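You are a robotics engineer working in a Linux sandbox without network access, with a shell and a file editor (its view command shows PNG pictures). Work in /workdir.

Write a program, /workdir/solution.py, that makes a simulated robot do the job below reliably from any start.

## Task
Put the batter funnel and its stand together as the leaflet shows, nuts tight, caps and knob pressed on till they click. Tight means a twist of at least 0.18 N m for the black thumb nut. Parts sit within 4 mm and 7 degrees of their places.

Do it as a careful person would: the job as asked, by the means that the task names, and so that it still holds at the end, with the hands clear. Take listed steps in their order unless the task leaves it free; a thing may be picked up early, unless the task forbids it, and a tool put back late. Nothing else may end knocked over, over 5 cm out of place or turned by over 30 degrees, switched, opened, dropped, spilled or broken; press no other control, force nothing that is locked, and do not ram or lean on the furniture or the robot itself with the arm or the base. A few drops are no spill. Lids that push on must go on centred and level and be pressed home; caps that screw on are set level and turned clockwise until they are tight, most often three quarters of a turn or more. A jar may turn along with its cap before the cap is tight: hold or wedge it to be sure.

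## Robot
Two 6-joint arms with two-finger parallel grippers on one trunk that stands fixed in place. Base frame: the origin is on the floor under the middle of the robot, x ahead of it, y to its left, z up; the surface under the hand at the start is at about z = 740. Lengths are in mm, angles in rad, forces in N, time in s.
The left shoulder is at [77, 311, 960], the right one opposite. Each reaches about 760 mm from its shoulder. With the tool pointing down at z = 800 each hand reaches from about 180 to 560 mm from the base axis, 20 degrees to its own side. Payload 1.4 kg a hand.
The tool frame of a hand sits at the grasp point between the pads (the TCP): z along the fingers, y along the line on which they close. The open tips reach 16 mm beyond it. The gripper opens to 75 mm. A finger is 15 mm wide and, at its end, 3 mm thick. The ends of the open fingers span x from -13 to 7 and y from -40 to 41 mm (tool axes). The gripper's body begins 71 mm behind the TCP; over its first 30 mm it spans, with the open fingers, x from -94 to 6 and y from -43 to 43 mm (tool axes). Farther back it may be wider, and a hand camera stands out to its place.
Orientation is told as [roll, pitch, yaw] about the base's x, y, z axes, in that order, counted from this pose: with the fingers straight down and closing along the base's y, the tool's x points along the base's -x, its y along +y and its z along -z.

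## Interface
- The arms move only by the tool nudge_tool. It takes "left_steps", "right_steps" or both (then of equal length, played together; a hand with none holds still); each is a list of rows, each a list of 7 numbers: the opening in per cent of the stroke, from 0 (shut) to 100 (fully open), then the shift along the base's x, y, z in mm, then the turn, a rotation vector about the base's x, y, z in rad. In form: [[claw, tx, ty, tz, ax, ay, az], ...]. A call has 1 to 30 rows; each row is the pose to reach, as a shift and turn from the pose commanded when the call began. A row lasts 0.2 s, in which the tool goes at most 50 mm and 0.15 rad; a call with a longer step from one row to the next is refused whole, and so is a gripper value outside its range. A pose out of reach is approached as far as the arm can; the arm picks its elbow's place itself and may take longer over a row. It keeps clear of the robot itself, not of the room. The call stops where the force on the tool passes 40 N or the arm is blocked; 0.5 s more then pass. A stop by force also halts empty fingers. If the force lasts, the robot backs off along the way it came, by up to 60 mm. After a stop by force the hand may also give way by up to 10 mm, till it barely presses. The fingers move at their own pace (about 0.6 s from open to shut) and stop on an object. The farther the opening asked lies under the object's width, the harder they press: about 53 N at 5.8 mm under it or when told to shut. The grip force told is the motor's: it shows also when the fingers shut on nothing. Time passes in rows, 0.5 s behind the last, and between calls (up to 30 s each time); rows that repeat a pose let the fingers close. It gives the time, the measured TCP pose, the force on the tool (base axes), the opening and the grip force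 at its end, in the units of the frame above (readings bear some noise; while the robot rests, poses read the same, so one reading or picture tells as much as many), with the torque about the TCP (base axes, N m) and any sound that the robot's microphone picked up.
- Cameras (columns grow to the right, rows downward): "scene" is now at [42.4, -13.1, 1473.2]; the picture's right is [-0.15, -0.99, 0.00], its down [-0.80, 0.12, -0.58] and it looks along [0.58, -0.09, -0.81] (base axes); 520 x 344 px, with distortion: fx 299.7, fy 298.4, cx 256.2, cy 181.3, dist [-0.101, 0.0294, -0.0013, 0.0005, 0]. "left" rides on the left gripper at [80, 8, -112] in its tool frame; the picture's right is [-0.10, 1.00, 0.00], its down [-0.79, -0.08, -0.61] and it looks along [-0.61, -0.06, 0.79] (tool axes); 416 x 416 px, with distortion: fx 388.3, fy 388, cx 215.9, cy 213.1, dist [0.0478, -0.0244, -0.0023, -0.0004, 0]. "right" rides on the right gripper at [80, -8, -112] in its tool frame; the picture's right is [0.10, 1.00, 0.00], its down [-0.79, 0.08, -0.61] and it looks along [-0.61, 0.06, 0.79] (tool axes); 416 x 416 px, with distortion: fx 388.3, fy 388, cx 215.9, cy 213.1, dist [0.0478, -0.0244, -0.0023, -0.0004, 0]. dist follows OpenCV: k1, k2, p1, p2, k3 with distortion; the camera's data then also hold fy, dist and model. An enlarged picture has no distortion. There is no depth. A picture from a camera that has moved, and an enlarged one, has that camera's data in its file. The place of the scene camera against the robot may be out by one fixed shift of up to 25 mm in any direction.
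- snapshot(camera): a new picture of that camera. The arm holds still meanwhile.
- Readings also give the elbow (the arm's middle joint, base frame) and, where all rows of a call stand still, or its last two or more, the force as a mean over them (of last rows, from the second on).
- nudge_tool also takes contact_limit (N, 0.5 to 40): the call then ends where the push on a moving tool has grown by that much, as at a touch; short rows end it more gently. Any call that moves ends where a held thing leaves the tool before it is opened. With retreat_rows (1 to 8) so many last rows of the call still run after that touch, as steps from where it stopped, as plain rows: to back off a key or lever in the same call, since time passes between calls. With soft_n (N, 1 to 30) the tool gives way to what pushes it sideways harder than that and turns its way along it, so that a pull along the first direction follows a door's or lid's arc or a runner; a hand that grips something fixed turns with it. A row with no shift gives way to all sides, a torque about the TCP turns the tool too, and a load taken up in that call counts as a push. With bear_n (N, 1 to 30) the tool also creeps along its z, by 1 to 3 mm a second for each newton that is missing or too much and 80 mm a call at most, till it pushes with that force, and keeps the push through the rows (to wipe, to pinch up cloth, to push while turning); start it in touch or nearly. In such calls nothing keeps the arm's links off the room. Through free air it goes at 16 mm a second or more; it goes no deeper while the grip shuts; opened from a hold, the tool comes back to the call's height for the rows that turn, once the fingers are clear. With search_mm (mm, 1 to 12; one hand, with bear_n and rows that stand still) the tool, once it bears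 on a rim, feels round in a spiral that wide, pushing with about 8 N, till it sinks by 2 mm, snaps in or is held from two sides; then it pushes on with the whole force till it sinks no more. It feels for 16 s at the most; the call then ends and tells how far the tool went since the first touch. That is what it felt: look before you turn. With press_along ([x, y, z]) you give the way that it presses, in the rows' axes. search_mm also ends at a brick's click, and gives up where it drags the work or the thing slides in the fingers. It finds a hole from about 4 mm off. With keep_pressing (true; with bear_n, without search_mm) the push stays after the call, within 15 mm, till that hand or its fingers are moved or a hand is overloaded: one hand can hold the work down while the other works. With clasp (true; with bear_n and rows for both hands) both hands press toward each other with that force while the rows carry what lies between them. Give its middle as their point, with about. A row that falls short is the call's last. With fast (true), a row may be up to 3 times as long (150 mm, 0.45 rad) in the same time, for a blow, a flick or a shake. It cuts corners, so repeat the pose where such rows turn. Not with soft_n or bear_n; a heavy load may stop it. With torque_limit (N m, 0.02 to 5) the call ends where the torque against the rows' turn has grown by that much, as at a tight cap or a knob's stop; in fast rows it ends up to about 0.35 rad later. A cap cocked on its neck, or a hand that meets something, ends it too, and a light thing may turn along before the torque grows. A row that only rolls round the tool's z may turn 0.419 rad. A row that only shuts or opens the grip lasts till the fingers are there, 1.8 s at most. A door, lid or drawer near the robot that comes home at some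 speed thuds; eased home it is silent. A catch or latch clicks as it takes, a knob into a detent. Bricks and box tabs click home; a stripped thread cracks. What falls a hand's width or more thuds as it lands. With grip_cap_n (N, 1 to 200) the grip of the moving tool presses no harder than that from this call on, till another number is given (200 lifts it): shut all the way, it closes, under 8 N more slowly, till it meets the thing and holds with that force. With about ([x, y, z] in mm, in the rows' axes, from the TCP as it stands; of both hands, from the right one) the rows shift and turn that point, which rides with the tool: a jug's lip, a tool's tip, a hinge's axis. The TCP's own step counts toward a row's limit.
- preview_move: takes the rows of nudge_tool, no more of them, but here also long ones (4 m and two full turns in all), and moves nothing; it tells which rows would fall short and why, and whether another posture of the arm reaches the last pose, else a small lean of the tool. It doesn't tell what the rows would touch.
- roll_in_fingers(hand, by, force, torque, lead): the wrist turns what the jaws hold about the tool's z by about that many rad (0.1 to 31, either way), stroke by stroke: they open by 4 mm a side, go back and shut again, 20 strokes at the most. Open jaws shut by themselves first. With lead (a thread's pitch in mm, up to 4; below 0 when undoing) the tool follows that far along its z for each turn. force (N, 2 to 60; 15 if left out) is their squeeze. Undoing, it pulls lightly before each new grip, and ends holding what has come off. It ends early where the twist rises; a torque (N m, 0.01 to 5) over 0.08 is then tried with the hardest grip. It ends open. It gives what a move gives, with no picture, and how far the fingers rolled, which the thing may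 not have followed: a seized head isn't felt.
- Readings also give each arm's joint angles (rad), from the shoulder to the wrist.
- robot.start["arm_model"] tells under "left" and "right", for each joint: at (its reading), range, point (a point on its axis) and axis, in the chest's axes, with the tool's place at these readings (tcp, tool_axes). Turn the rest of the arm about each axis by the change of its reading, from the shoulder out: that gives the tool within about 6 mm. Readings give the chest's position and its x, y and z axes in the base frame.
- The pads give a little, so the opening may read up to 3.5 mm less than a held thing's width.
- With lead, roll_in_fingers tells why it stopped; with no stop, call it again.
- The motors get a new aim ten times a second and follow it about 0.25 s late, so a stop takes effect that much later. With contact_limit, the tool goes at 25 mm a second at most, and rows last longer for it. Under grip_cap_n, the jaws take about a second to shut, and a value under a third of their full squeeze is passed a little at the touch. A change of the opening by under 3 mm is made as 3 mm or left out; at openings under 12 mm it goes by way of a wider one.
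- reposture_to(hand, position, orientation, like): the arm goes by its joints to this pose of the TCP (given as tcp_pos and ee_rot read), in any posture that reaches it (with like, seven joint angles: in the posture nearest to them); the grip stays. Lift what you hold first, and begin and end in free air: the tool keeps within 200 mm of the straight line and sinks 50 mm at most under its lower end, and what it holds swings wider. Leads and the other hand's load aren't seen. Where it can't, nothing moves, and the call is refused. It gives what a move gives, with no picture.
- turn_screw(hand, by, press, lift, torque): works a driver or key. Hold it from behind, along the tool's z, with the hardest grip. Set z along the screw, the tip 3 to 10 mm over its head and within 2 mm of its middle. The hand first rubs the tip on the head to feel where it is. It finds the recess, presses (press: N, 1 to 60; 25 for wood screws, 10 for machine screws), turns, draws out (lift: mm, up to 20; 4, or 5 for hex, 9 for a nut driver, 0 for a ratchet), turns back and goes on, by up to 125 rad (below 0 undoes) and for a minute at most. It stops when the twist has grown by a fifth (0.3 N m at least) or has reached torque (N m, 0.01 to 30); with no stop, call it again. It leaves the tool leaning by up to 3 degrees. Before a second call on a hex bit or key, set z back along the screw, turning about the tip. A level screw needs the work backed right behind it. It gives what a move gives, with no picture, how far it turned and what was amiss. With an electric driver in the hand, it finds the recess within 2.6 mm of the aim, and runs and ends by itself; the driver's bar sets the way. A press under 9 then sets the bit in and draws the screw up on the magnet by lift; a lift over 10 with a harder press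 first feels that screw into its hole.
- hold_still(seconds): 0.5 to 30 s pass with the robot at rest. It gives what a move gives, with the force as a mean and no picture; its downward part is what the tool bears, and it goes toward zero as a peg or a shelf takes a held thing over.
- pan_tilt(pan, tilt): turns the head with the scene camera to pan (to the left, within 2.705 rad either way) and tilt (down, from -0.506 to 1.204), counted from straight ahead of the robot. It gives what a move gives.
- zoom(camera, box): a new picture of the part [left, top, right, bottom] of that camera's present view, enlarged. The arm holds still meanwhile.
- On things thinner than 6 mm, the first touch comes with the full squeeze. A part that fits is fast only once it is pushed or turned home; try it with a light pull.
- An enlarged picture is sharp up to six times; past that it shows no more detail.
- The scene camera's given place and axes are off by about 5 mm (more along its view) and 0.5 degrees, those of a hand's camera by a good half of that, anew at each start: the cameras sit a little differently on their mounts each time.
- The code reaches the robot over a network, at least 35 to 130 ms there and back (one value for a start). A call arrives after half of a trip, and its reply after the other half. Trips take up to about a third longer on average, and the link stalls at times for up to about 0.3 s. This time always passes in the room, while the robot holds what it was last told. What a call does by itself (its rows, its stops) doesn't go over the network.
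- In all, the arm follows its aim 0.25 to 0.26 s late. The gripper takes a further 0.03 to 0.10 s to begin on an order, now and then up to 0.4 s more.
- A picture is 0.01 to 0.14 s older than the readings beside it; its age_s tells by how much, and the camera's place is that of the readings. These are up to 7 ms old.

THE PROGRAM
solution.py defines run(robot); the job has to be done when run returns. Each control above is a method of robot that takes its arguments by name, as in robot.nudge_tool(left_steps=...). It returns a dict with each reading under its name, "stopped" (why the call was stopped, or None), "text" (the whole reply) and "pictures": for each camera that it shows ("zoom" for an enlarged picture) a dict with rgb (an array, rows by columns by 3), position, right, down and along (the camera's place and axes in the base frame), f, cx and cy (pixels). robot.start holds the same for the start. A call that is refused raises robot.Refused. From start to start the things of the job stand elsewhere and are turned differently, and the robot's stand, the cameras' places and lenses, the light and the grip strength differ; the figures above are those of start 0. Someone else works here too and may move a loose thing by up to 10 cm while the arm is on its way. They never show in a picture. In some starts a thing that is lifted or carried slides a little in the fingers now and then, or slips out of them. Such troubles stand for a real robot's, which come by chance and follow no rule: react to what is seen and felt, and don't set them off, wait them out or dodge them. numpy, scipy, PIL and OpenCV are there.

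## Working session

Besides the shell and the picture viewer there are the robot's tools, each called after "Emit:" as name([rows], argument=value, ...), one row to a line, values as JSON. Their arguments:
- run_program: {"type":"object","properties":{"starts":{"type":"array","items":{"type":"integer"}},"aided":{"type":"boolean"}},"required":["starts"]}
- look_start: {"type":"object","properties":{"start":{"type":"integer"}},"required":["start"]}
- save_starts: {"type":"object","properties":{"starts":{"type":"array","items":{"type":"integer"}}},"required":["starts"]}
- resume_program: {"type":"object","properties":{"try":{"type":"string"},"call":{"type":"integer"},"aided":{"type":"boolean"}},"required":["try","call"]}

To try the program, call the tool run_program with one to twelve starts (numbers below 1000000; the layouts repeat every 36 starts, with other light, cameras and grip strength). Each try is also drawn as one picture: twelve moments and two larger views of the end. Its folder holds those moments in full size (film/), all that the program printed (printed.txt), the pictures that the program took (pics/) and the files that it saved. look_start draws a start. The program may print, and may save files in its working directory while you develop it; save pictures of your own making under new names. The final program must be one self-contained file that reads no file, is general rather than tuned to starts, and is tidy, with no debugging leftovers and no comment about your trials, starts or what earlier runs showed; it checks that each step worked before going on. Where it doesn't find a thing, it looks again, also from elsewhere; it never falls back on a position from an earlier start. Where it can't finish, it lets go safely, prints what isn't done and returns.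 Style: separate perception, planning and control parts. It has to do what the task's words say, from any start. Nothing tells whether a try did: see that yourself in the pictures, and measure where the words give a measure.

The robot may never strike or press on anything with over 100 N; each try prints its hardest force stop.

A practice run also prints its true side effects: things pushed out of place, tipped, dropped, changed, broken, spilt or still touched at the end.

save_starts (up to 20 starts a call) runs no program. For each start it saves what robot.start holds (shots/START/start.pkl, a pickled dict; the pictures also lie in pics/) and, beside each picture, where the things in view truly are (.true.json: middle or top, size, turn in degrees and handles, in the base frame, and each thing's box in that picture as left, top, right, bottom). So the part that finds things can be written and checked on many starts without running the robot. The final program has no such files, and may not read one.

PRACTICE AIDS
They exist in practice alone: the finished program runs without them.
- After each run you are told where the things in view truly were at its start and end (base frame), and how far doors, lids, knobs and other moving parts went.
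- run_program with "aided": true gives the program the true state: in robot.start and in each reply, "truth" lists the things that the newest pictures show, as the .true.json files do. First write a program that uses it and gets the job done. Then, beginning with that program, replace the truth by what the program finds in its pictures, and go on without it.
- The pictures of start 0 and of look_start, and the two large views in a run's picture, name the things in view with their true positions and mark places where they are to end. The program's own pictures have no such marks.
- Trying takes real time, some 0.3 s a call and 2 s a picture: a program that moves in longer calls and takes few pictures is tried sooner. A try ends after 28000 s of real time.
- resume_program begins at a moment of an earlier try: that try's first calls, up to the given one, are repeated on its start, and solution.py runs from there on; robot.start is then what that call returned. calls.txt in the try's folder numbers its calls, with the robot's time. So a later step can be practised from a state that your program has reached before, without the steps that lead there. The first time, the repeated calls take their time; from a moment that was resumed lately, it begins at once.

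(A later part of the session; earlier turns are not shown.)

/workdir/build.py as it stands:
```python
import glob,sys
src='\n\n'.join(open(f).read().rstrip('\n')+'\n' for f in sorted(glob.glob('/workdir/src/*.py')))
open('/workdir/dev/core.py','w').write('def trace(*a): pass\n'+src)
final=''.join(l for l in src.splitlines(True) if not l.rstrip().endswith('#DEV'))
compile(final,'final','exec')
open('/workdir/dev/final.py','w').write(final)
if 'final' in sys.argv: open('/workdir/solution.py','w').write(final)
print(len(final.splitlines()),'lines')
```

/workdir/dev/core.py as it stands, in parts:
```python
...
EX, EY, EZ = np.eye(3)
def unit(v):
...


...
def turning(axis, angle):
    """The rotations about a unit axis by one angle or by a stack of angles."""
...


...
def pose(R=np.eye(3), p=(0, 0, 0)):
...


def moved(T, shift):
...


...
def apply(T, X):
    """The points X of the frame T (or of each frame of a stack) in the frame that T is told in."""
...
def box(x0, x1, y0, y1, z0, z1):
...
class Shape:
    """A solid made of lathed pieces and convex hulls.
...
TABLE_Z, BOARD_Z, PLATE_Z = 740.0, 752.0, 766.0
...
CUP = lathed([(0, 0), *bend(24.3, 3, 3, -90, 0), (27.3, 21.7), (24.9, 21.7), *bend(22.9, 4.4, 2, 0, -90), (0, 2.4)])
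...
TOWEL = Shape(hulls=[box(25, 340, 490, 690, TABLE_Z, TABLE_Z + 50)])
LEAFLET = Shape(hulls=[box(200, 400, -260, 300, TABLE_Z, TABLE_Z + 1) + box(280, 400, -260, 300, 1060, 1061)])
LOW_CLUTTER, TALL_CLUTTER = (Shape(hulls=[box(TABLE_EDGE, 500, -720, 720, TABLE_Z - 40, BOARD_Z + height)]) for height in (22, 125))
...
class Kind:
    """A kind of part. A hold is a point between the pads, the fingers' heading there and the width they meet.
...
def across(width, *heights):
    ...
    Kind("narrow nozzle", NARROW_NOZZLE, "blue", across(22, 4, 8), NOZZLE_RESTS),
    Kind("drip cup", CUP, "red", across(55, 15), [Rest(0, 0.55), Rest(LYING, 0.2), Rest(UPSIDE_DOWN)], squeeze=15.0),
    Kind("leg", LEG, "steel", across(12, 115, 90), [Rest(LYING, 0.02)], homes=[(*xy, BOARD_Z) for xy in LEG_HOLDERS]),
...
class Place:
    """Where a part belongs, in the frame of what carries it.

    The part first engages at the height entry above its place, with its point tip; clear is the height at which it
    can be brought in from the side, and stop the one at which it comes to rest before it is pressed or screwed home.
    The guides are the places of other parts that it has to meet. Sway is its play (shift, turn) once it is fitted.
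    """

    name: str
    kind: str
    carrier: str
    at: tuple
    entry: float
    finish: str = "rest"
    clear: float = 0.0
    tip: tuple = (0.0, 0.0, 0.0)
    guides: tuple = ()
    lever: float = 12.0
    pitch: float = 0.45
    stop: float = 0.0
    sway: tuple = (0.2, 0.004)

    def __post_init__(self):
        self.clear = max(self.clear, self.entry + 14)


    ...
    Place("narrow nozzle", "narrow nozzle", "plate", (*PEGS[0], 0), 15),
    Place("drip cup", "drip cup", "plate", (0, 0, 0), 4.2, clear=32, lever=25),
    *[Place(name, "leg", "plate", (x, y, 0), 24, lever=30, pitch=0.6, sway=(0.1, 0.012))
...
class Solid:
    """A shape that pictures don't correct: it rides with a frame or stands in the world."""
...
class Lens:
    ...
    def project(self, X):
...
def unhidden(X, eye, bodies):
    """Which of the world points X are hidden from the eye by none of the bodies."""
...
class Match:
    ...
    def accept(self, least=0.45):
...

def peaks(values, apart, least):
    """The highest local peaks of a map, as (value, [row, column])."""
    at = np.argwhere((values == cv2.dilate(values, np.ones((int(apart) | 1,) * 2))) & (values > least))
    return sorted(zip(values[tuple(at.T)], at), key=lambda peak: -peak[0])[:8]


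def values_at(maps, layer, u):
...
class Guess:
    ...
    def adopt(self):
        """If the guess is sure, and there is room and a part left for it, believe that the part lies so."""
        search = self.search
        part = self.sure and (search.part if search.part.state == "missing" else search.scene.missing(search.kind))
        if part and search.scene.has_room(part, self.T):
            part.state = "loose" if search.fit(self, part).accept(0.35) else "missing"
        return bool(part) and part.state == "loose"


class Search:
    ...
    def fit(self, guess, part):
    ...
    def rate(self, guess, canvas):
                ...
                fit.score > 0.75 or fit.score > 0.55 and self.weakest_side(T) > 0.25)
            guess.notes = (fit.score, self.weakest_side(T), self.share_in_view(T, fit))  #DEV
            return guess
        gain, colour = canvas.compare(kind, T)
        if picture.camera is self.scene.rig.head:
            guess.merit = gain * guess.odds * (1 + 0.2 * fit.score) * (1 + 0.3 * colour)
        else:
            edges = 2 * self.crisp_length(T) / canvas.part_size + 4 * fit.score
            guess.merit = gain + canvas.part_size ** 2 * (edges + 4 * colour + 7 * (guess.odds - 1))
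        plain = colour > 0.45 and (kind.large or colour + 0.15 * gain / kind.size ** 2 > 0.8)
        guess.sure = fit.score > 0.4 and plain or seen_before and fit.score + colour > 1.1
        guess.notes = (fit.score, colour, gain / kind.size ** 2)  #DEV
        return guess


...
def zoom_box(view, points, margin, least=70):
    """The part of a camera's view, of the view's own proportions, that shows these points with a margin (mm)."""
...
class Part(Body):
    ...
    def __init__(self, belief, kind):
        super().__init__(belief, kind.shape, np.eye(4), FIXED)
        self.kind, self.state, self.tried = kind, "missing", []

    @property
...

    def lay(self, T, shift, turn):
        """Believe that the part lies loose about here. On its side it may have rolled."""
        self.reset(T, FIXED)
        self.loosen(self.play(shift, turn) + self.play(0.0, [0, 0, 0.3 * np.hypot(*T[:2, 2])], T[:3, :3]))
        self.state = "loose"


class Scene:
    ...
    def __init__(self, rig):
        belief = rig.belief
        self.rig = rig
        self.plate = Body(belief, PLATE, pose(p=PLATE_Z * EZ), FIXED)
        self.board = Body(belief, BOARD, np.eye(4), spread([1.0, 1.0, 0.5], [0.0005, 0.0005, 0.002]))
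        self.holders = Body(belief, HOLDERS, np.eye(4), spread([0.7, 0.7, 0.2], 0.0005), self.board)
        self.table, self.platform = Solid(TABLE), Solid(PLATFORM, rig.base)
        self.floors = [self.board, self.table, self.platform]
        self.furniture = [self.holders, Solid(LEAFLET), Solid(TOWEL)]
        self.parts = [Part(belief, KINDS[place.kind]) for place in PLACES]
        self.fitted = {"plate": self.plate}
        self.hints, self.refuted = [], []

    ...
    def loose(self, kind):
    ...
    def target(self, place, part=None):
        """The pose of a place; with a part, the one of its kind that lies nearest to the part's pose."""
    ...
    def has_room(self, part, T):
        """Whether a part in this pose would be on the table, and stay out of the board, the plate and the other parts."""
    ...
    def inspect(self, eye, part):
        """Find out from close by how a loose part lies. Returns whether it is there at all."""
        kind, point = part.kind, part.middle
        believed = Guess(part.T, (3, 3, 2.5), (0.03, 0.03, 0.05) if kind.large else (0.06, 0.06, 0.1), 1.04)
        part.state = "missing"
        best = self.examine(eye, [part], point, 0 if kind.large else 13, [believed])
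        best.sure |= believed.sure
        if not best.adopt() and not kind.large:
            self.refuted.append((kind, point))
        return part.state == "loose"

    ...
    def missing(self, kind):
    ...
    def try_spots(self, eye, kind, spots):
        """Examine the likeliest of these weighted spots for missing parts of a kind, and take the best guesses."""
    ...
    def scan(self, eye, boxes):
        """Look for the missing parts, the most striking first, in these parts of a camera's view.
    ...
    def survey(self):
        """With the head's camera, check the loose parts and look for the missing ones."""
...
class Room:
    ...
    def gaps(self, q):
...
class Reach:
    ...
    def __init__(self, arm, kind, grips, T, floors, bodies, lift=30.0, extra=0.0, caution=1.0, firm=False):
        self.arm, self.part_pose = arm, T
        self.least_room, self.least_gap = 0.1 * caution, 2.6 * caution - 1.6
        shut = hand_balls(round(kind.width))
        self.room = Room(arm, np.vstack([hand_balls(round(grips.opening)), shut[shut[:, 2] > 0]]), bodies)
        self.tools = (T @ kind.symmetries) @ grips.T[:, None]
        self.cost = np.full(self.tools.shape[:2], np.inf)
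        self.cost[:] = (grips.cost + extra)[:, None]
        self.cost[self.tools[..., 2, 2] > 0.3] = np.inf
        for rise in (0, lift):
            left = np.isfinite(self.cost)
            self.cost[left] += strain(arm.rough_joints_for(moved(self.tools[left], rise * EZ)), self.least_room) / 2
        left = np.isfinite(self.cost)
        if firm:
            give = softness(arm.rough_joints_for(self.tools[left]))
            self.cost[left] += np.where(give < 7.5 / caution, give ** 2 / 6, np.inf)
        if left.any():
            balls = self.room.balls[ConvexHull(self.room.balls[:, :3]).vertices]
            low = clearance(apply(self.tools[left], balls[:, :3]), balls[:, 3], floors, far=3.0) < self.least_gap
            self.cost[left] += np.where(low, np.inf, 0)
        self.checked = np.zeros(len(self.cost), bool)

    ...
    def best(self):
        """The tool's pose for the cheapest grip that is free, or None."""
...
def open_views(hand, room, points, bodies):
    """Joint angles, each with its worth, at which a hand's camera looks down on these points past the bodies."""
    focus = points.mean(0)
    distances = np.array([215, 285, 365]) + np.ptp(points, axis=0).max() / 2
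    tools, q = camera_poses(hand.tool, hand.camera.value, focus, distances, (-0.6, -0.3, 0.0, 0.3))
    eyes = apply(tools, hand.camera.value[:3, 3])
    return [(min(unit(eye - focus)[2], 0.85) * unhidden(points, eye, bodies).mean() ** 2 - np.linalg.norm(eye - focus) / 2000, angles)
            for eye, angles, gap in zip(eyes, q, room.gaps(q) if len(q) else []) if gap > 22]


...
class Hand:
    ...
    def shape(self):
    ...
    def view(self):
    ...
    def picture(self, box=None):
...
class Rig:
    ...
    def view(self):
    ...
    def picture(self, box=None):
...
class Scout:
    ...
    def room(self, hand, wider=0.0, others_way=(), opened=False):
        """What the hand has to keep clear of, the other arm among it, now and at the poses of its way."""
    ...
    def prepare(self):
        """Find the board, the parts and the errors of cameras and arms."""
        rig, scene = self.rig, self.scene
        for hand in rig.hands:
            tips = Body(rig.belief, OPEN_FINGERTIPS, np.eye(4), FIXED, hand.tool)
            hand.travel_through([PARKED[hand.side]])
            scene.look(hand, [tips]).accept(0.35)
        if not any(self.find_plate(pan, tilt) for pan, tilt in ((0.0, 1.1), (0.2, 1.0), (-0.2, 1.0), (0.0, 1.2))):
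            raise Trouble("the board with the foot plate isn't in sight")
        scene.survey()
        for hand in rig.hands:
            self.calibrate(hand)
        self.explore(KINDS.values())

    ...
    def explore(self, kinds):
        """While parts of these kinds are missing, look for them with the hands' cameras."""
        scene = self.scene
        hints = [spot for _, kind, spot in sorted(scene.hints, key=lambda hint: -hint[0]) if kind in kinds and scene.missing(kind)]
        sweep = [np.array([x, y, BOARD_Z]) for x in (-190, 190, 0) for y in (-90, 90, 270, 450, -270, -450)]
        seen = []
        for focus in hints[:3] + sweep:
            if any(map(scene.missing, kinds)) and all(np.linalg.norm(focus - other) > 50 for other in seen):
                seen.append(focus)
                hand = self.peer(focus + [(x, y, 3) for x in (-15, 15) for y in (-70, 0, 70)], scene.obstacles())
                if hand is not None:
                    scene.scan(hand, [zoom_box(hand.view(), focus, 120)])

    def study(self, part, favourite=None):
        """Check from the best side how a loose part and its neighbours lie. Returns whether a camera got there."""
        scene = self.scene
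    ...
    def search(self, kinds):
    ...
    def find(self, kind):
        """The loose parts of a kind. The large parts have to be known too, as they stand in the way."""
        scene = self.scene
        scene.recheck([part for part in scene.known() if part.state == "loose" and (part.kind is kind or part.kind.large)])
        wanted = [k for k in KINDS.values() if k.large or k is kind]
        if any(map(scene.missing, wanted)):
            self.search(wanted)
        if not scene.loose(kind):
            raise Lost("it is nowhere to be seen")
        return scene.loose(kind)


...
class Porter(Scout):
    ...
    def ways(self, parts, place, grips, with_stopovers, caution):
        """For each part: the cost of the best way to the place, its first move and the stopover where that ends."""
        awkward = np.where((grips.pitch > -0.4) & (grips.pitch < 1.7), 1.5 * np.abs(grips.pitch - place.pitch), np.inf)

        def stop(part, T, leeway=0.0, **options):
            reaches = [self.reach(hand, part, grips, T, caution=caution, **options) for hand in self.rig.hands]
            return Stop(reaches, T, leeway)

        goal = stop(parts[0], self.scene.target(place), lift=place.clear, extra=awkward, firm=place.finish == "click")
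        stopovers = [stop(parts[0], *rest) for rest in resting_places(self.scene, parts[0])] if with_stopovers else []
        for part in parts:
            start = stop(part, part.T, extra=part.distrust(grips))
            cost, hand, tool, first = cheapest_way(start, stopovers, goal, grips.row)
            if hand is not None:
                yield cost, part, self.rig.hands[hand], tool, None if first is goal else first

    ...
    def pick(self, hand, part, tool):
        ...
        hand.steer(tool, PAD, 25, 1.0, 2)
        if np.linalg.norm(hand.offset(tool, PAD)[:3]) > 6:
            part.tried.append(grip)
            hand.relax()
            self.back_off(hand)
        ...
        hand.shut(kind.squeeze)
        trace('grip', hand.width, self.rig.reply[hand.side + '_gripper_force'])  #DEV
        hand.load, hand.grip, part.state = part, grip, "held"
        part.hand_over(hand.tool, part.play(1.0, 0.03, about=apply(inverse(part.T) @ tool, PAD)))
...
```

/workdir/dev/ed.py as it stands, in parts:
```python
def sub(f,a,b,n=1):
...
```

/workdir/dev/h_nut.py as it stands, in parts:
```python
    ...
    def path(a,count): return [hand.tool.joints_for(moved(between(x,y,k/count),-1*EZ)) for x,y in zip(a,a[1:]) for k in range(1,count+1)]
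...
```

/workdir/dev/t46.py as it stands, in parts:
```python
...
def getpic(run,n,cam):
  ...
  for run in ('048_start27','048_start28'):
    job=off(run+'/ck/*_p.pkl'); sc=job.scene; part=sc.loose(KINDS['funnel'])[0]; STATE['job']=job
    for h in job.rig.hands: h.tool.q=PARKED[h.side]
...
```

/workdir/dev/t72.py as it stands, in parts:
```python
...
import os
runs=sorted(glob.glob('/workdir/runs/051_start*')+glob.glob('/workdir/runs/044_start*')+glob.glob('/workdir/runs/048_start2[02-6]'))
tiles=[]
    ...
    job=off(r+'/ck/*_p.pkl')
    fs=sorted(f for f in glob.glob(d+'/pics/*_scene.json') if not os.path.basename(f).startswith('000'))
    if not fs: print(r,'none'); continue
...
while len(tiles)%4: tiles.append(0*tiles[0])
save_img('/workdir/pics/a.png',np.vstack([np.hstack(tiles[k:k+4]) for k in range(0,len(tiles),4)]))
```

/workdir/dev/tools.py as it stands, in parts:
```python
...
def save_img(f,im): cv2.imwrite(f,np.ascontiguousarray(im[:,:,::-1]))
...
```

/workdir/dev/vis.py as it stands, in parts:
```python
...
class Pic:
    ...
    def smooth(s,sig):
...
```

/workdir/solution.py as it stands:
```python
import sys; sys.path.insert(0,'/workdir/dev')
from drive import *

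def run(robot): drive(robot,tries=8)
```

```bash
cd /workdir/dev; cat ed.py; cat > e1.py <<'E'
from ed import *
sub('b',"LEAFLET = Shape(hulls=[box(200, 400, -260, 300, TABLE_Z, TABLE_Z + 1) + box(280, 400, -260, 300, 1060, 1061)])",
"""LEAFLET_CORNERS = np.array([(0, 217, 2), (0, -217, 2), (161, -217, 259), (161, 217, 259)])
LEAFLET = Shape(hulls=[box(-6, 170, -223, 223, 0, 1) + box(155, 170, -223, 223, 262, 263)])""")
sub('f','''def peaks(values, apart, least):''','''def find_leaflet(picture):
    """The pose of the leaflet's foot at which a picture is brightest just inside its rim, against just outside."""
    rim = np.linspace(LEAFLET_CORNERS, np.roll(LEAFLET_CORNERS, 1, 0), 14)[1:-1].reshape(-1, 3)
    outward = unit(rim - LEAFLET_CORNERS.mean(0))
    x, y, yaw = (a.ravel() for a in np.meshgrid(np.arange(170, 300, 4), np.arange(-200, 200, 5), np.arange(-0.26, 0.27, 0.02)))
    poses, grey = pose(turning(EZ, yaw), np.c_[x, y, np.full(len(x), TABLE_Z)]), picture.smooth.mean(2)[None]
    inside, outside = (values_at(grey, 0, picture.project(apply(poses, rim + mm * outward))) for mm in (-6, 6))
    return poses[np.clip(inside - outside, -8, 12).mean(1).argmax()]


def peaks(values, apart, least):''')
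sub('g',"        self.furniture = [self.holders, Solid(LEAFLET), Solid(TOWEL)]","        self.leaflet = Solid(LEAFLET)\n        self.furniture = [self.holders, self.leaflet, Solid(TOWEL)]")
sub('j',"        scene.survey()\n        for hand in rig.hands:\n            self.calibrate","        scene.leaflet.at = find_leaflet(rig.picture())\n        scene.survey()\n        for hand in rig.hands:\n            self.calibrate")
E
python3 e1.py; python3 ../build.py; cat > t74.py <<'E'
from t46 import *
import os
runs=sorted(glob.glob('/workdir/runs/051_start*')+glob.glob('/workdir/runs/044_start*')+glob.glob('/workdir/runs/048_start2[02-6]'))
tiles=[]
for d in runs:
    r=os.path.basename(d)
    if not glob.glob(d+'/ck/*_p.pkl'): continue
    job=off(r+'/ck/*_p.pkl')
    fs=sorted(f for f in glob.glob(d+'/pics/*_scene.json') if not os.path.basename(f).startswith('000'))
    n=int(os.path.basename(fs[0])[:3]); pic=getpic(r,n,job.rig.head); t=time.time()
    T=find_leaflet(pic); u=pic.project(apply(T,LEAFLET_CORNERS)); c=u.mean(0).astype(int)
    im=cv2.resize(pic.rgb,None,fx=4,fy=4); 
    for p in u: cv2.circle(im,np.int32(p*4+1.5),5,(255,0,0),-1)
    im=np.pad(im,((400,400),(0,0),(0,0)))[c[1]*4+400-280:c[1]*4+400+280,c[0]*4-380:c[0]*4+380]
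    im=cv2.resize(im,(266,196),interpolation=cv2.INTER_AREA)
    cv2.putText(im,r[9:]+' '+str(T[:2,3].astype(int)),(2,12),0,.45,(0,0,255),1); tiles.append(im)
print(time.time()-t)
while len(tiles)%6: tiles.append(0*tiles[0])
save_img('/workdir/pics/a.png',np.vstack([np.hstack(tiles[k:k+6]) for k in range(0,len(tiles),6)]))
E
python3 t74.py
```

```text
def sub(f,a,b,n=1):
    import glob
    f=glob.glob('/workdir/src/'+f+'*')[0]; s=open(f).read(); assert s.count(a)>=1,(f,a); assert n==0 or s.count(a)==n,(s.count(a),a); open(f,'w').write(s.replace(a,b))
def cut(f,start,end,new):
    import glob
    f=glob.glob('/workdir/src/'+f+'*')[0]; s=open(f).read(); a=s.index(start); b=s.index(end,a) if end else len(s); open(f,'w').write(s[:a]+new+s[b:])
3055 lines
0.46992921829223633
```

View /workdir/pics/a.png

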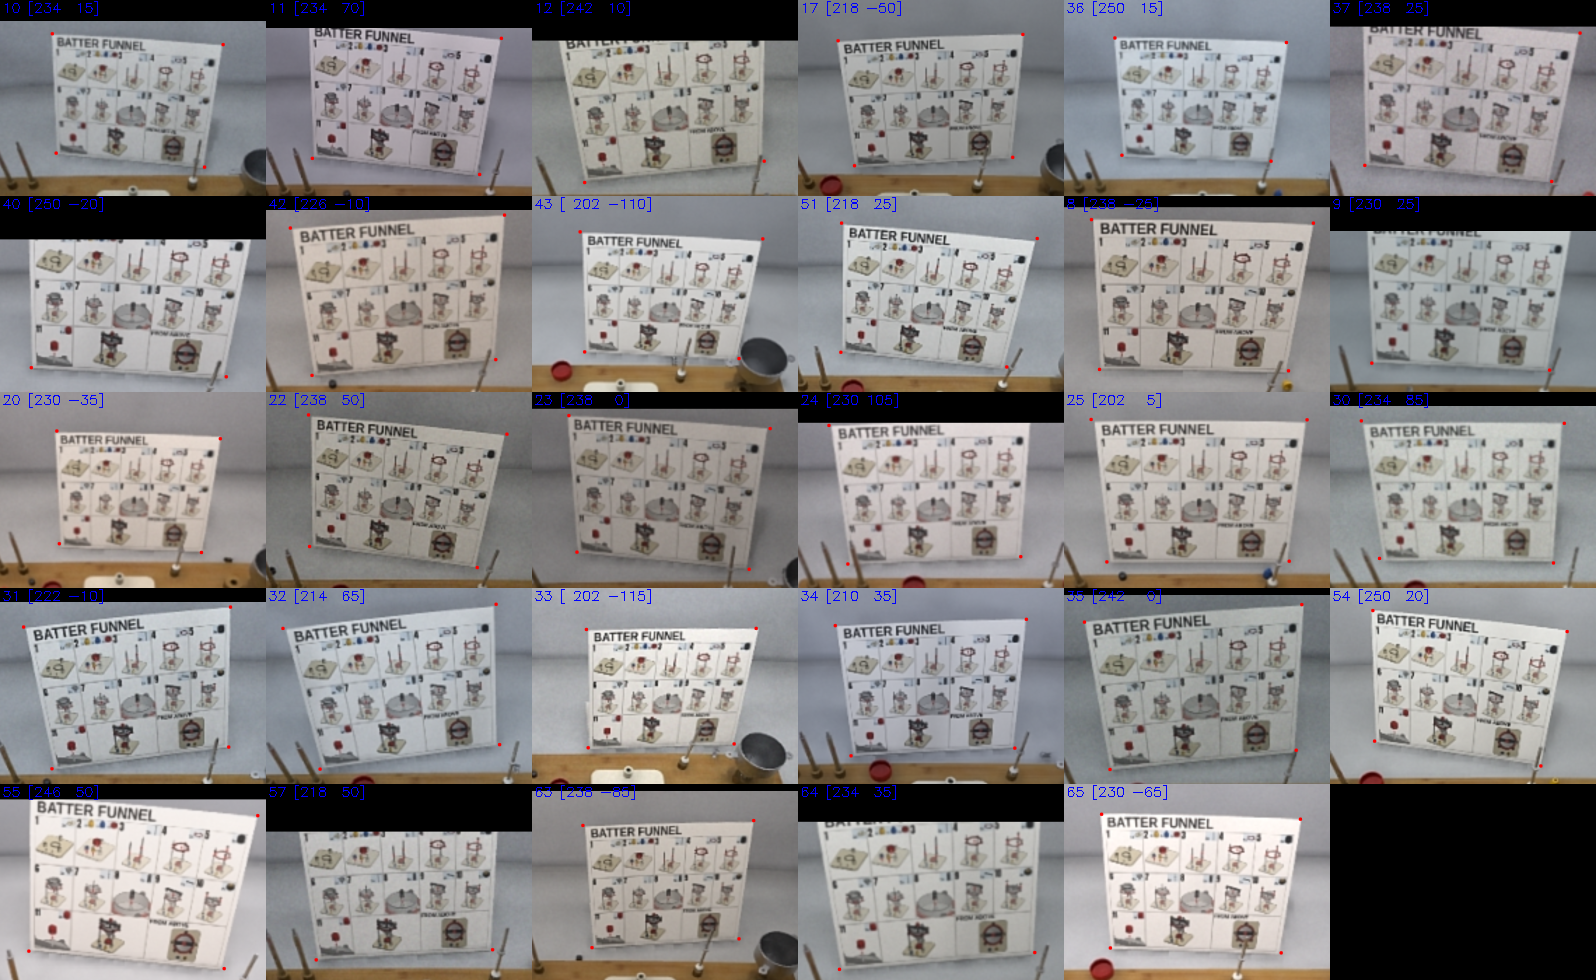

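```bash
cd /workdir/dev; cat > e2.py <<'E'
from ed import *
sub('b',"box(-6, 170, -223, 223, 0, 1) + box(155, 170, -223, 223, 262, 263)","box(-8, 170, -225, 225, 0, 1) + box(153, 170, -225, 225, 262, 263)")
# cup
sub('b','Kind("drip cup", CUP, "red", across(55, 15),','Kind("drip cup", CUP, "red", across(55, 18, 15),')
sub('b',"4.2, clear=32, lever=25)","4.2, clear=32, lever=25, headroom=3.5)")
sub('b',"    stop: float = 0.0\n","    stop: float = 0.0\n    headroom: float = 0.0\n")
sub('b',"Sway is its play (shift, turn) once it is fitted.\n","Sway is its play (shift, turn) once it is fitted.\n    Headroom is what the fingertips are to have to spare under them there.\n")
sub('j',"""        awkward = np.where((grips.pitch > -0.4) & (grips.pitch < 1.7), 1.5 * np.abs(grips.pitch - place.pitch), np.inf)
""","""        firm = place.finish == "click"
        usable = (grips.pitch > -0.4) & (grips.pitch < (1.1 if firm else 1.7))
        awkward = np.where(usable, 1.5 * np.abs(grips.pitch - place.pitch), np.inf)
""")
sub('j',"""        goal = stop(parts[0], self.scene.target(place), lift=place.clear, extra=awkward, firm=place.finish == "click")
""","""        home = moved(self.scene.target(place), -place.headroom * EZ)
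        goal = stop(parts[0], home, lift=place.clear + place.headroom, extra=awkward, firm=firm)
""")
sub('h',"np.where(give < 7.5 / caution,","np.where(give < 9 / caution,")
# sight lines
sub('g','''        self.kind, self.state, self.tried = kind, "missing", []
''','''        self.kind, self.state, self.tried, self.sightings = kind, "missing", [], []
''')
sub('g','''    def lay(self, T, shift, turn):''','''    def off_sight(self, T):
        """A cost for a pose that lies beside the lines along which the part was sighted before."""
        misses = [np.cross(apply(T, self.shape.middle) - middle, unit(middle - eye)) for eye, middle in self.sightings]
        return np.mean([min(miss @ miss / 36, 3) for miss in misses] or [0])

    def lay(self, T, shift, turn):''')
sub('g','''        if not best.adopt() and not kind.large:
            self.refuted.append((kind, point))
''','''        if not best.adopt():
            part.sightings = []
            self.refuted += [] if kind.large else [(kind, point)]
''')
sub('g','''                part.state = "missing"

    def survey''','''                part.state, part.sightings = "missing", []

    def survey''')
sub('j','''hand.load, hand.grip, part.state = part, grip, "held"''','''hand.load, hand.grip, part.state, part.sightings = part, grip, "held", []''')
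sub('f','''        if part and search.scene.has_room(part, self.T):
            part.state = "loose" if search.fit(self, part).accept(0.35) else "missing"
''','''        if part and search.scene.has_room(part, self.T):
            part.state = "loose" if search.fit(self, part).accept(0.35) else "missing"
            part.sightings += [(search.eye, part.middle)] if part.state == "loose" else []
''')
sub('f',"(edges + 4 * colour + 7 * (guess.odds - 1))","(edges + 4 * colour + 7 * (guess.odds - 1) - self.part.off_sight(T))")
sub('f','''        guess.sure = fit.score > 0.4 and plain or seen_before and fit.score + colour > 1.1
''','''        end_on = kind.colour == "coiled" and abs(T[:3, 2] @ unit(T[:3, 3] - self.eye)) > 0.75
        guess.sure = (fit.score > 0.4 and plain or seen_before and fit.score + colour > 1.1
                      or end_on and fit.score > 0.62 and fit.score + colour > 0.95)
''')
sub('h',"""    return [(min(unit(eye - focus)[2], 0.85) * unhidden(points, eye, bodies).mean() ** 2 - np.linalg.norm(eye - focus) / 2000, angles)
            for eye, angles, gap in zip(eyes, q, room.gaps(q) if len(q) else []) if gap > 22]""",
"""    worth, far = 0.85 - np.abs(unit(eyes - focus)[:, 2] - 0.85), np.linalg.norm(eyes - focus, axis=1) / 2000
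    return [(worth[k] * unhidden(points, eyes[k], bodies).mean() ** 2 - far[k], q[k])
            for k in np.flatnonzero(room.gaps(q) > 22 if len(q) else [])]""")
sub('j','''        hints = [spot for _, kind, spot in sorted(scene.hints, key=lambda hint: -hint[0]) if kind in kinds and scene.missing(kind)]
        sweep = [np.array([x, y, BOARD_Z]) for x in (-190, 190, 0) for y in (-90, 90, 270, 450, -270, -450)]
        seen = []
        for focus in hints[:3] + sweep:''','''        hints = [(kind, spot) for _, kind, spot in sorted(scene.hints, key=lambda hint: -hint[0])
                 if kind in kinds and scene.missing(kind)]
        sweep = [(None, np.array([x, y, BOARD_Z])) for x in (-190, 190, 0) for y in (-90, 90, 270, 450, -270, -450)]
        seen = []
        for hinted, focus in hints[:3] + sweep:''')
sub('j','''                if hand is not None:
                    scene.scan(hand, [zoom_box(hand.view(), focus, 120)])
''','''                if hand is not None:
                    scene.scan(hand, [zoom_box(hand.view(), focus, 120)])
                    if scene.missing(hinted):
                        scene.try_spots(hand, hinted, [(1, focus)])
''')
sub('j','''        if not scene.loose(kind):
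            raise Lost''','''        if not scene.loose(kind):
            scene.refuted = []
            raise Lost''')
E
python3 e2.py; python3 ../build.py; cat off.py; sed -i 's/^    job.rig.__dict__.setdefault(.popped.,0)/&\n    for p in job.scene.parts: p.__dict__.setdefault("sightings",[])\n    if not hasattr(job.scene,"leaflet"): job.scene.leaflet=job.scene.furniture[1]=Solid(LEAFLET,at=pose(p=[230,0,TABLE_Z]))/' drive.py; ls ../runs/051_start30/ck ../runs/051_start33/ck  ../runs/051_start32/ck | tr '\n' ' '
```

```text
3074 lines
from drive import *
import drive as D
class Dummy:
    Refused=Exception
def off(path):
    return load(glob.glob('/workdir/runs/'+path)[0],Dummy())
../runs/051_start30/ck: 0147_p.pkl 0170_0.pkl 0283_1.pkl 0333_2.pkl 0417_3.pkl 0458_4.pkl 0480_t.pkl 0551_t.pkl 0616_t.pkl 0636_t.pkl 0726_t.pkl 0794_t.pkl 0817_t.pkl 0826_t.pkl  ../runs/051_start32/ck: 0074_0.pkl 0074_p.pkl 0117_1.pkl 0262_2.pkl 0321_3.pkl 0363_4.pkl 0405_5.pkl 0449_6.pkl 0487_7.pkl 0531_8.pkl 0575_9.pkl 0617_10.pkl 0659_11.pkl 0700_12.pkl 0718_t.pkl 0792_t.pkl 0866_t.pkl 0940_t.pkl  ../runs/051_start33/ck: 0071_0.pkl 0071_p.pkl 0188_1.pkl 0231_2.pkl 0279_3.pkl 0325_4.pkl 0378_5.pkl 0420_6.pkl 0515_7.pkl 0560_8.pkl 0601_9.pkl 0640_10.pkl 0682_11.pkl 0722_12.pkl 0735_t.pkl 0803_t.pkl 0871_t.pkl 0938_t.pkl 
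```

```bash
cd /workdir && ls && wc -l src/*.py && cat sol.sh && cat build.py
```

```text
build.py
dev
lg.sh
lk.py
lk2.py
lk3.py
mont.py
pics
runs
shots
show_truth.py
sol.sh
solution.py
src
start0
stats_truth.py
   251 src/a_geometry.py
   269 src/b_shapes.py
    90 src/c_kinematics.py
   170 src/d_belief.py
   253 src/e_matching.py
   379 src/f_finding.py
   297 src/g_scene.py
   403 src/h_planning.py
   292 src/i_control.py
   677 src/j_job.py
  3081 total
#!/bin/bash
# sol.sh 'drive args' [import]
cat > /workdir/solution.py <<F
import sys; sys.path.insert(0,'/workdir/dev')
from drive import *
$2
def run(robot): drive(robot,$1)
F
python3 /workdir/build.py
import glob,sys
src='\n\n'.join(open(f).read().rstrip('\n')+'\n' for f in sorted(glob.glob('/workdir/src/*.py')))
open('/workdir/dev/core.py','w').write('def trace(*a): pass\n'+src)
final=''.join(l for l in src.splitlines(True) if not l.rstrip().endswith('#DEV'))
compile(final,'final','exec')
open('/workdir/dev/final.py','w').write(final)
if 'final' in sys.argv: open('/workdir/solution.py','w').write(final)
print(len(final.splitlines()),'lines')
```

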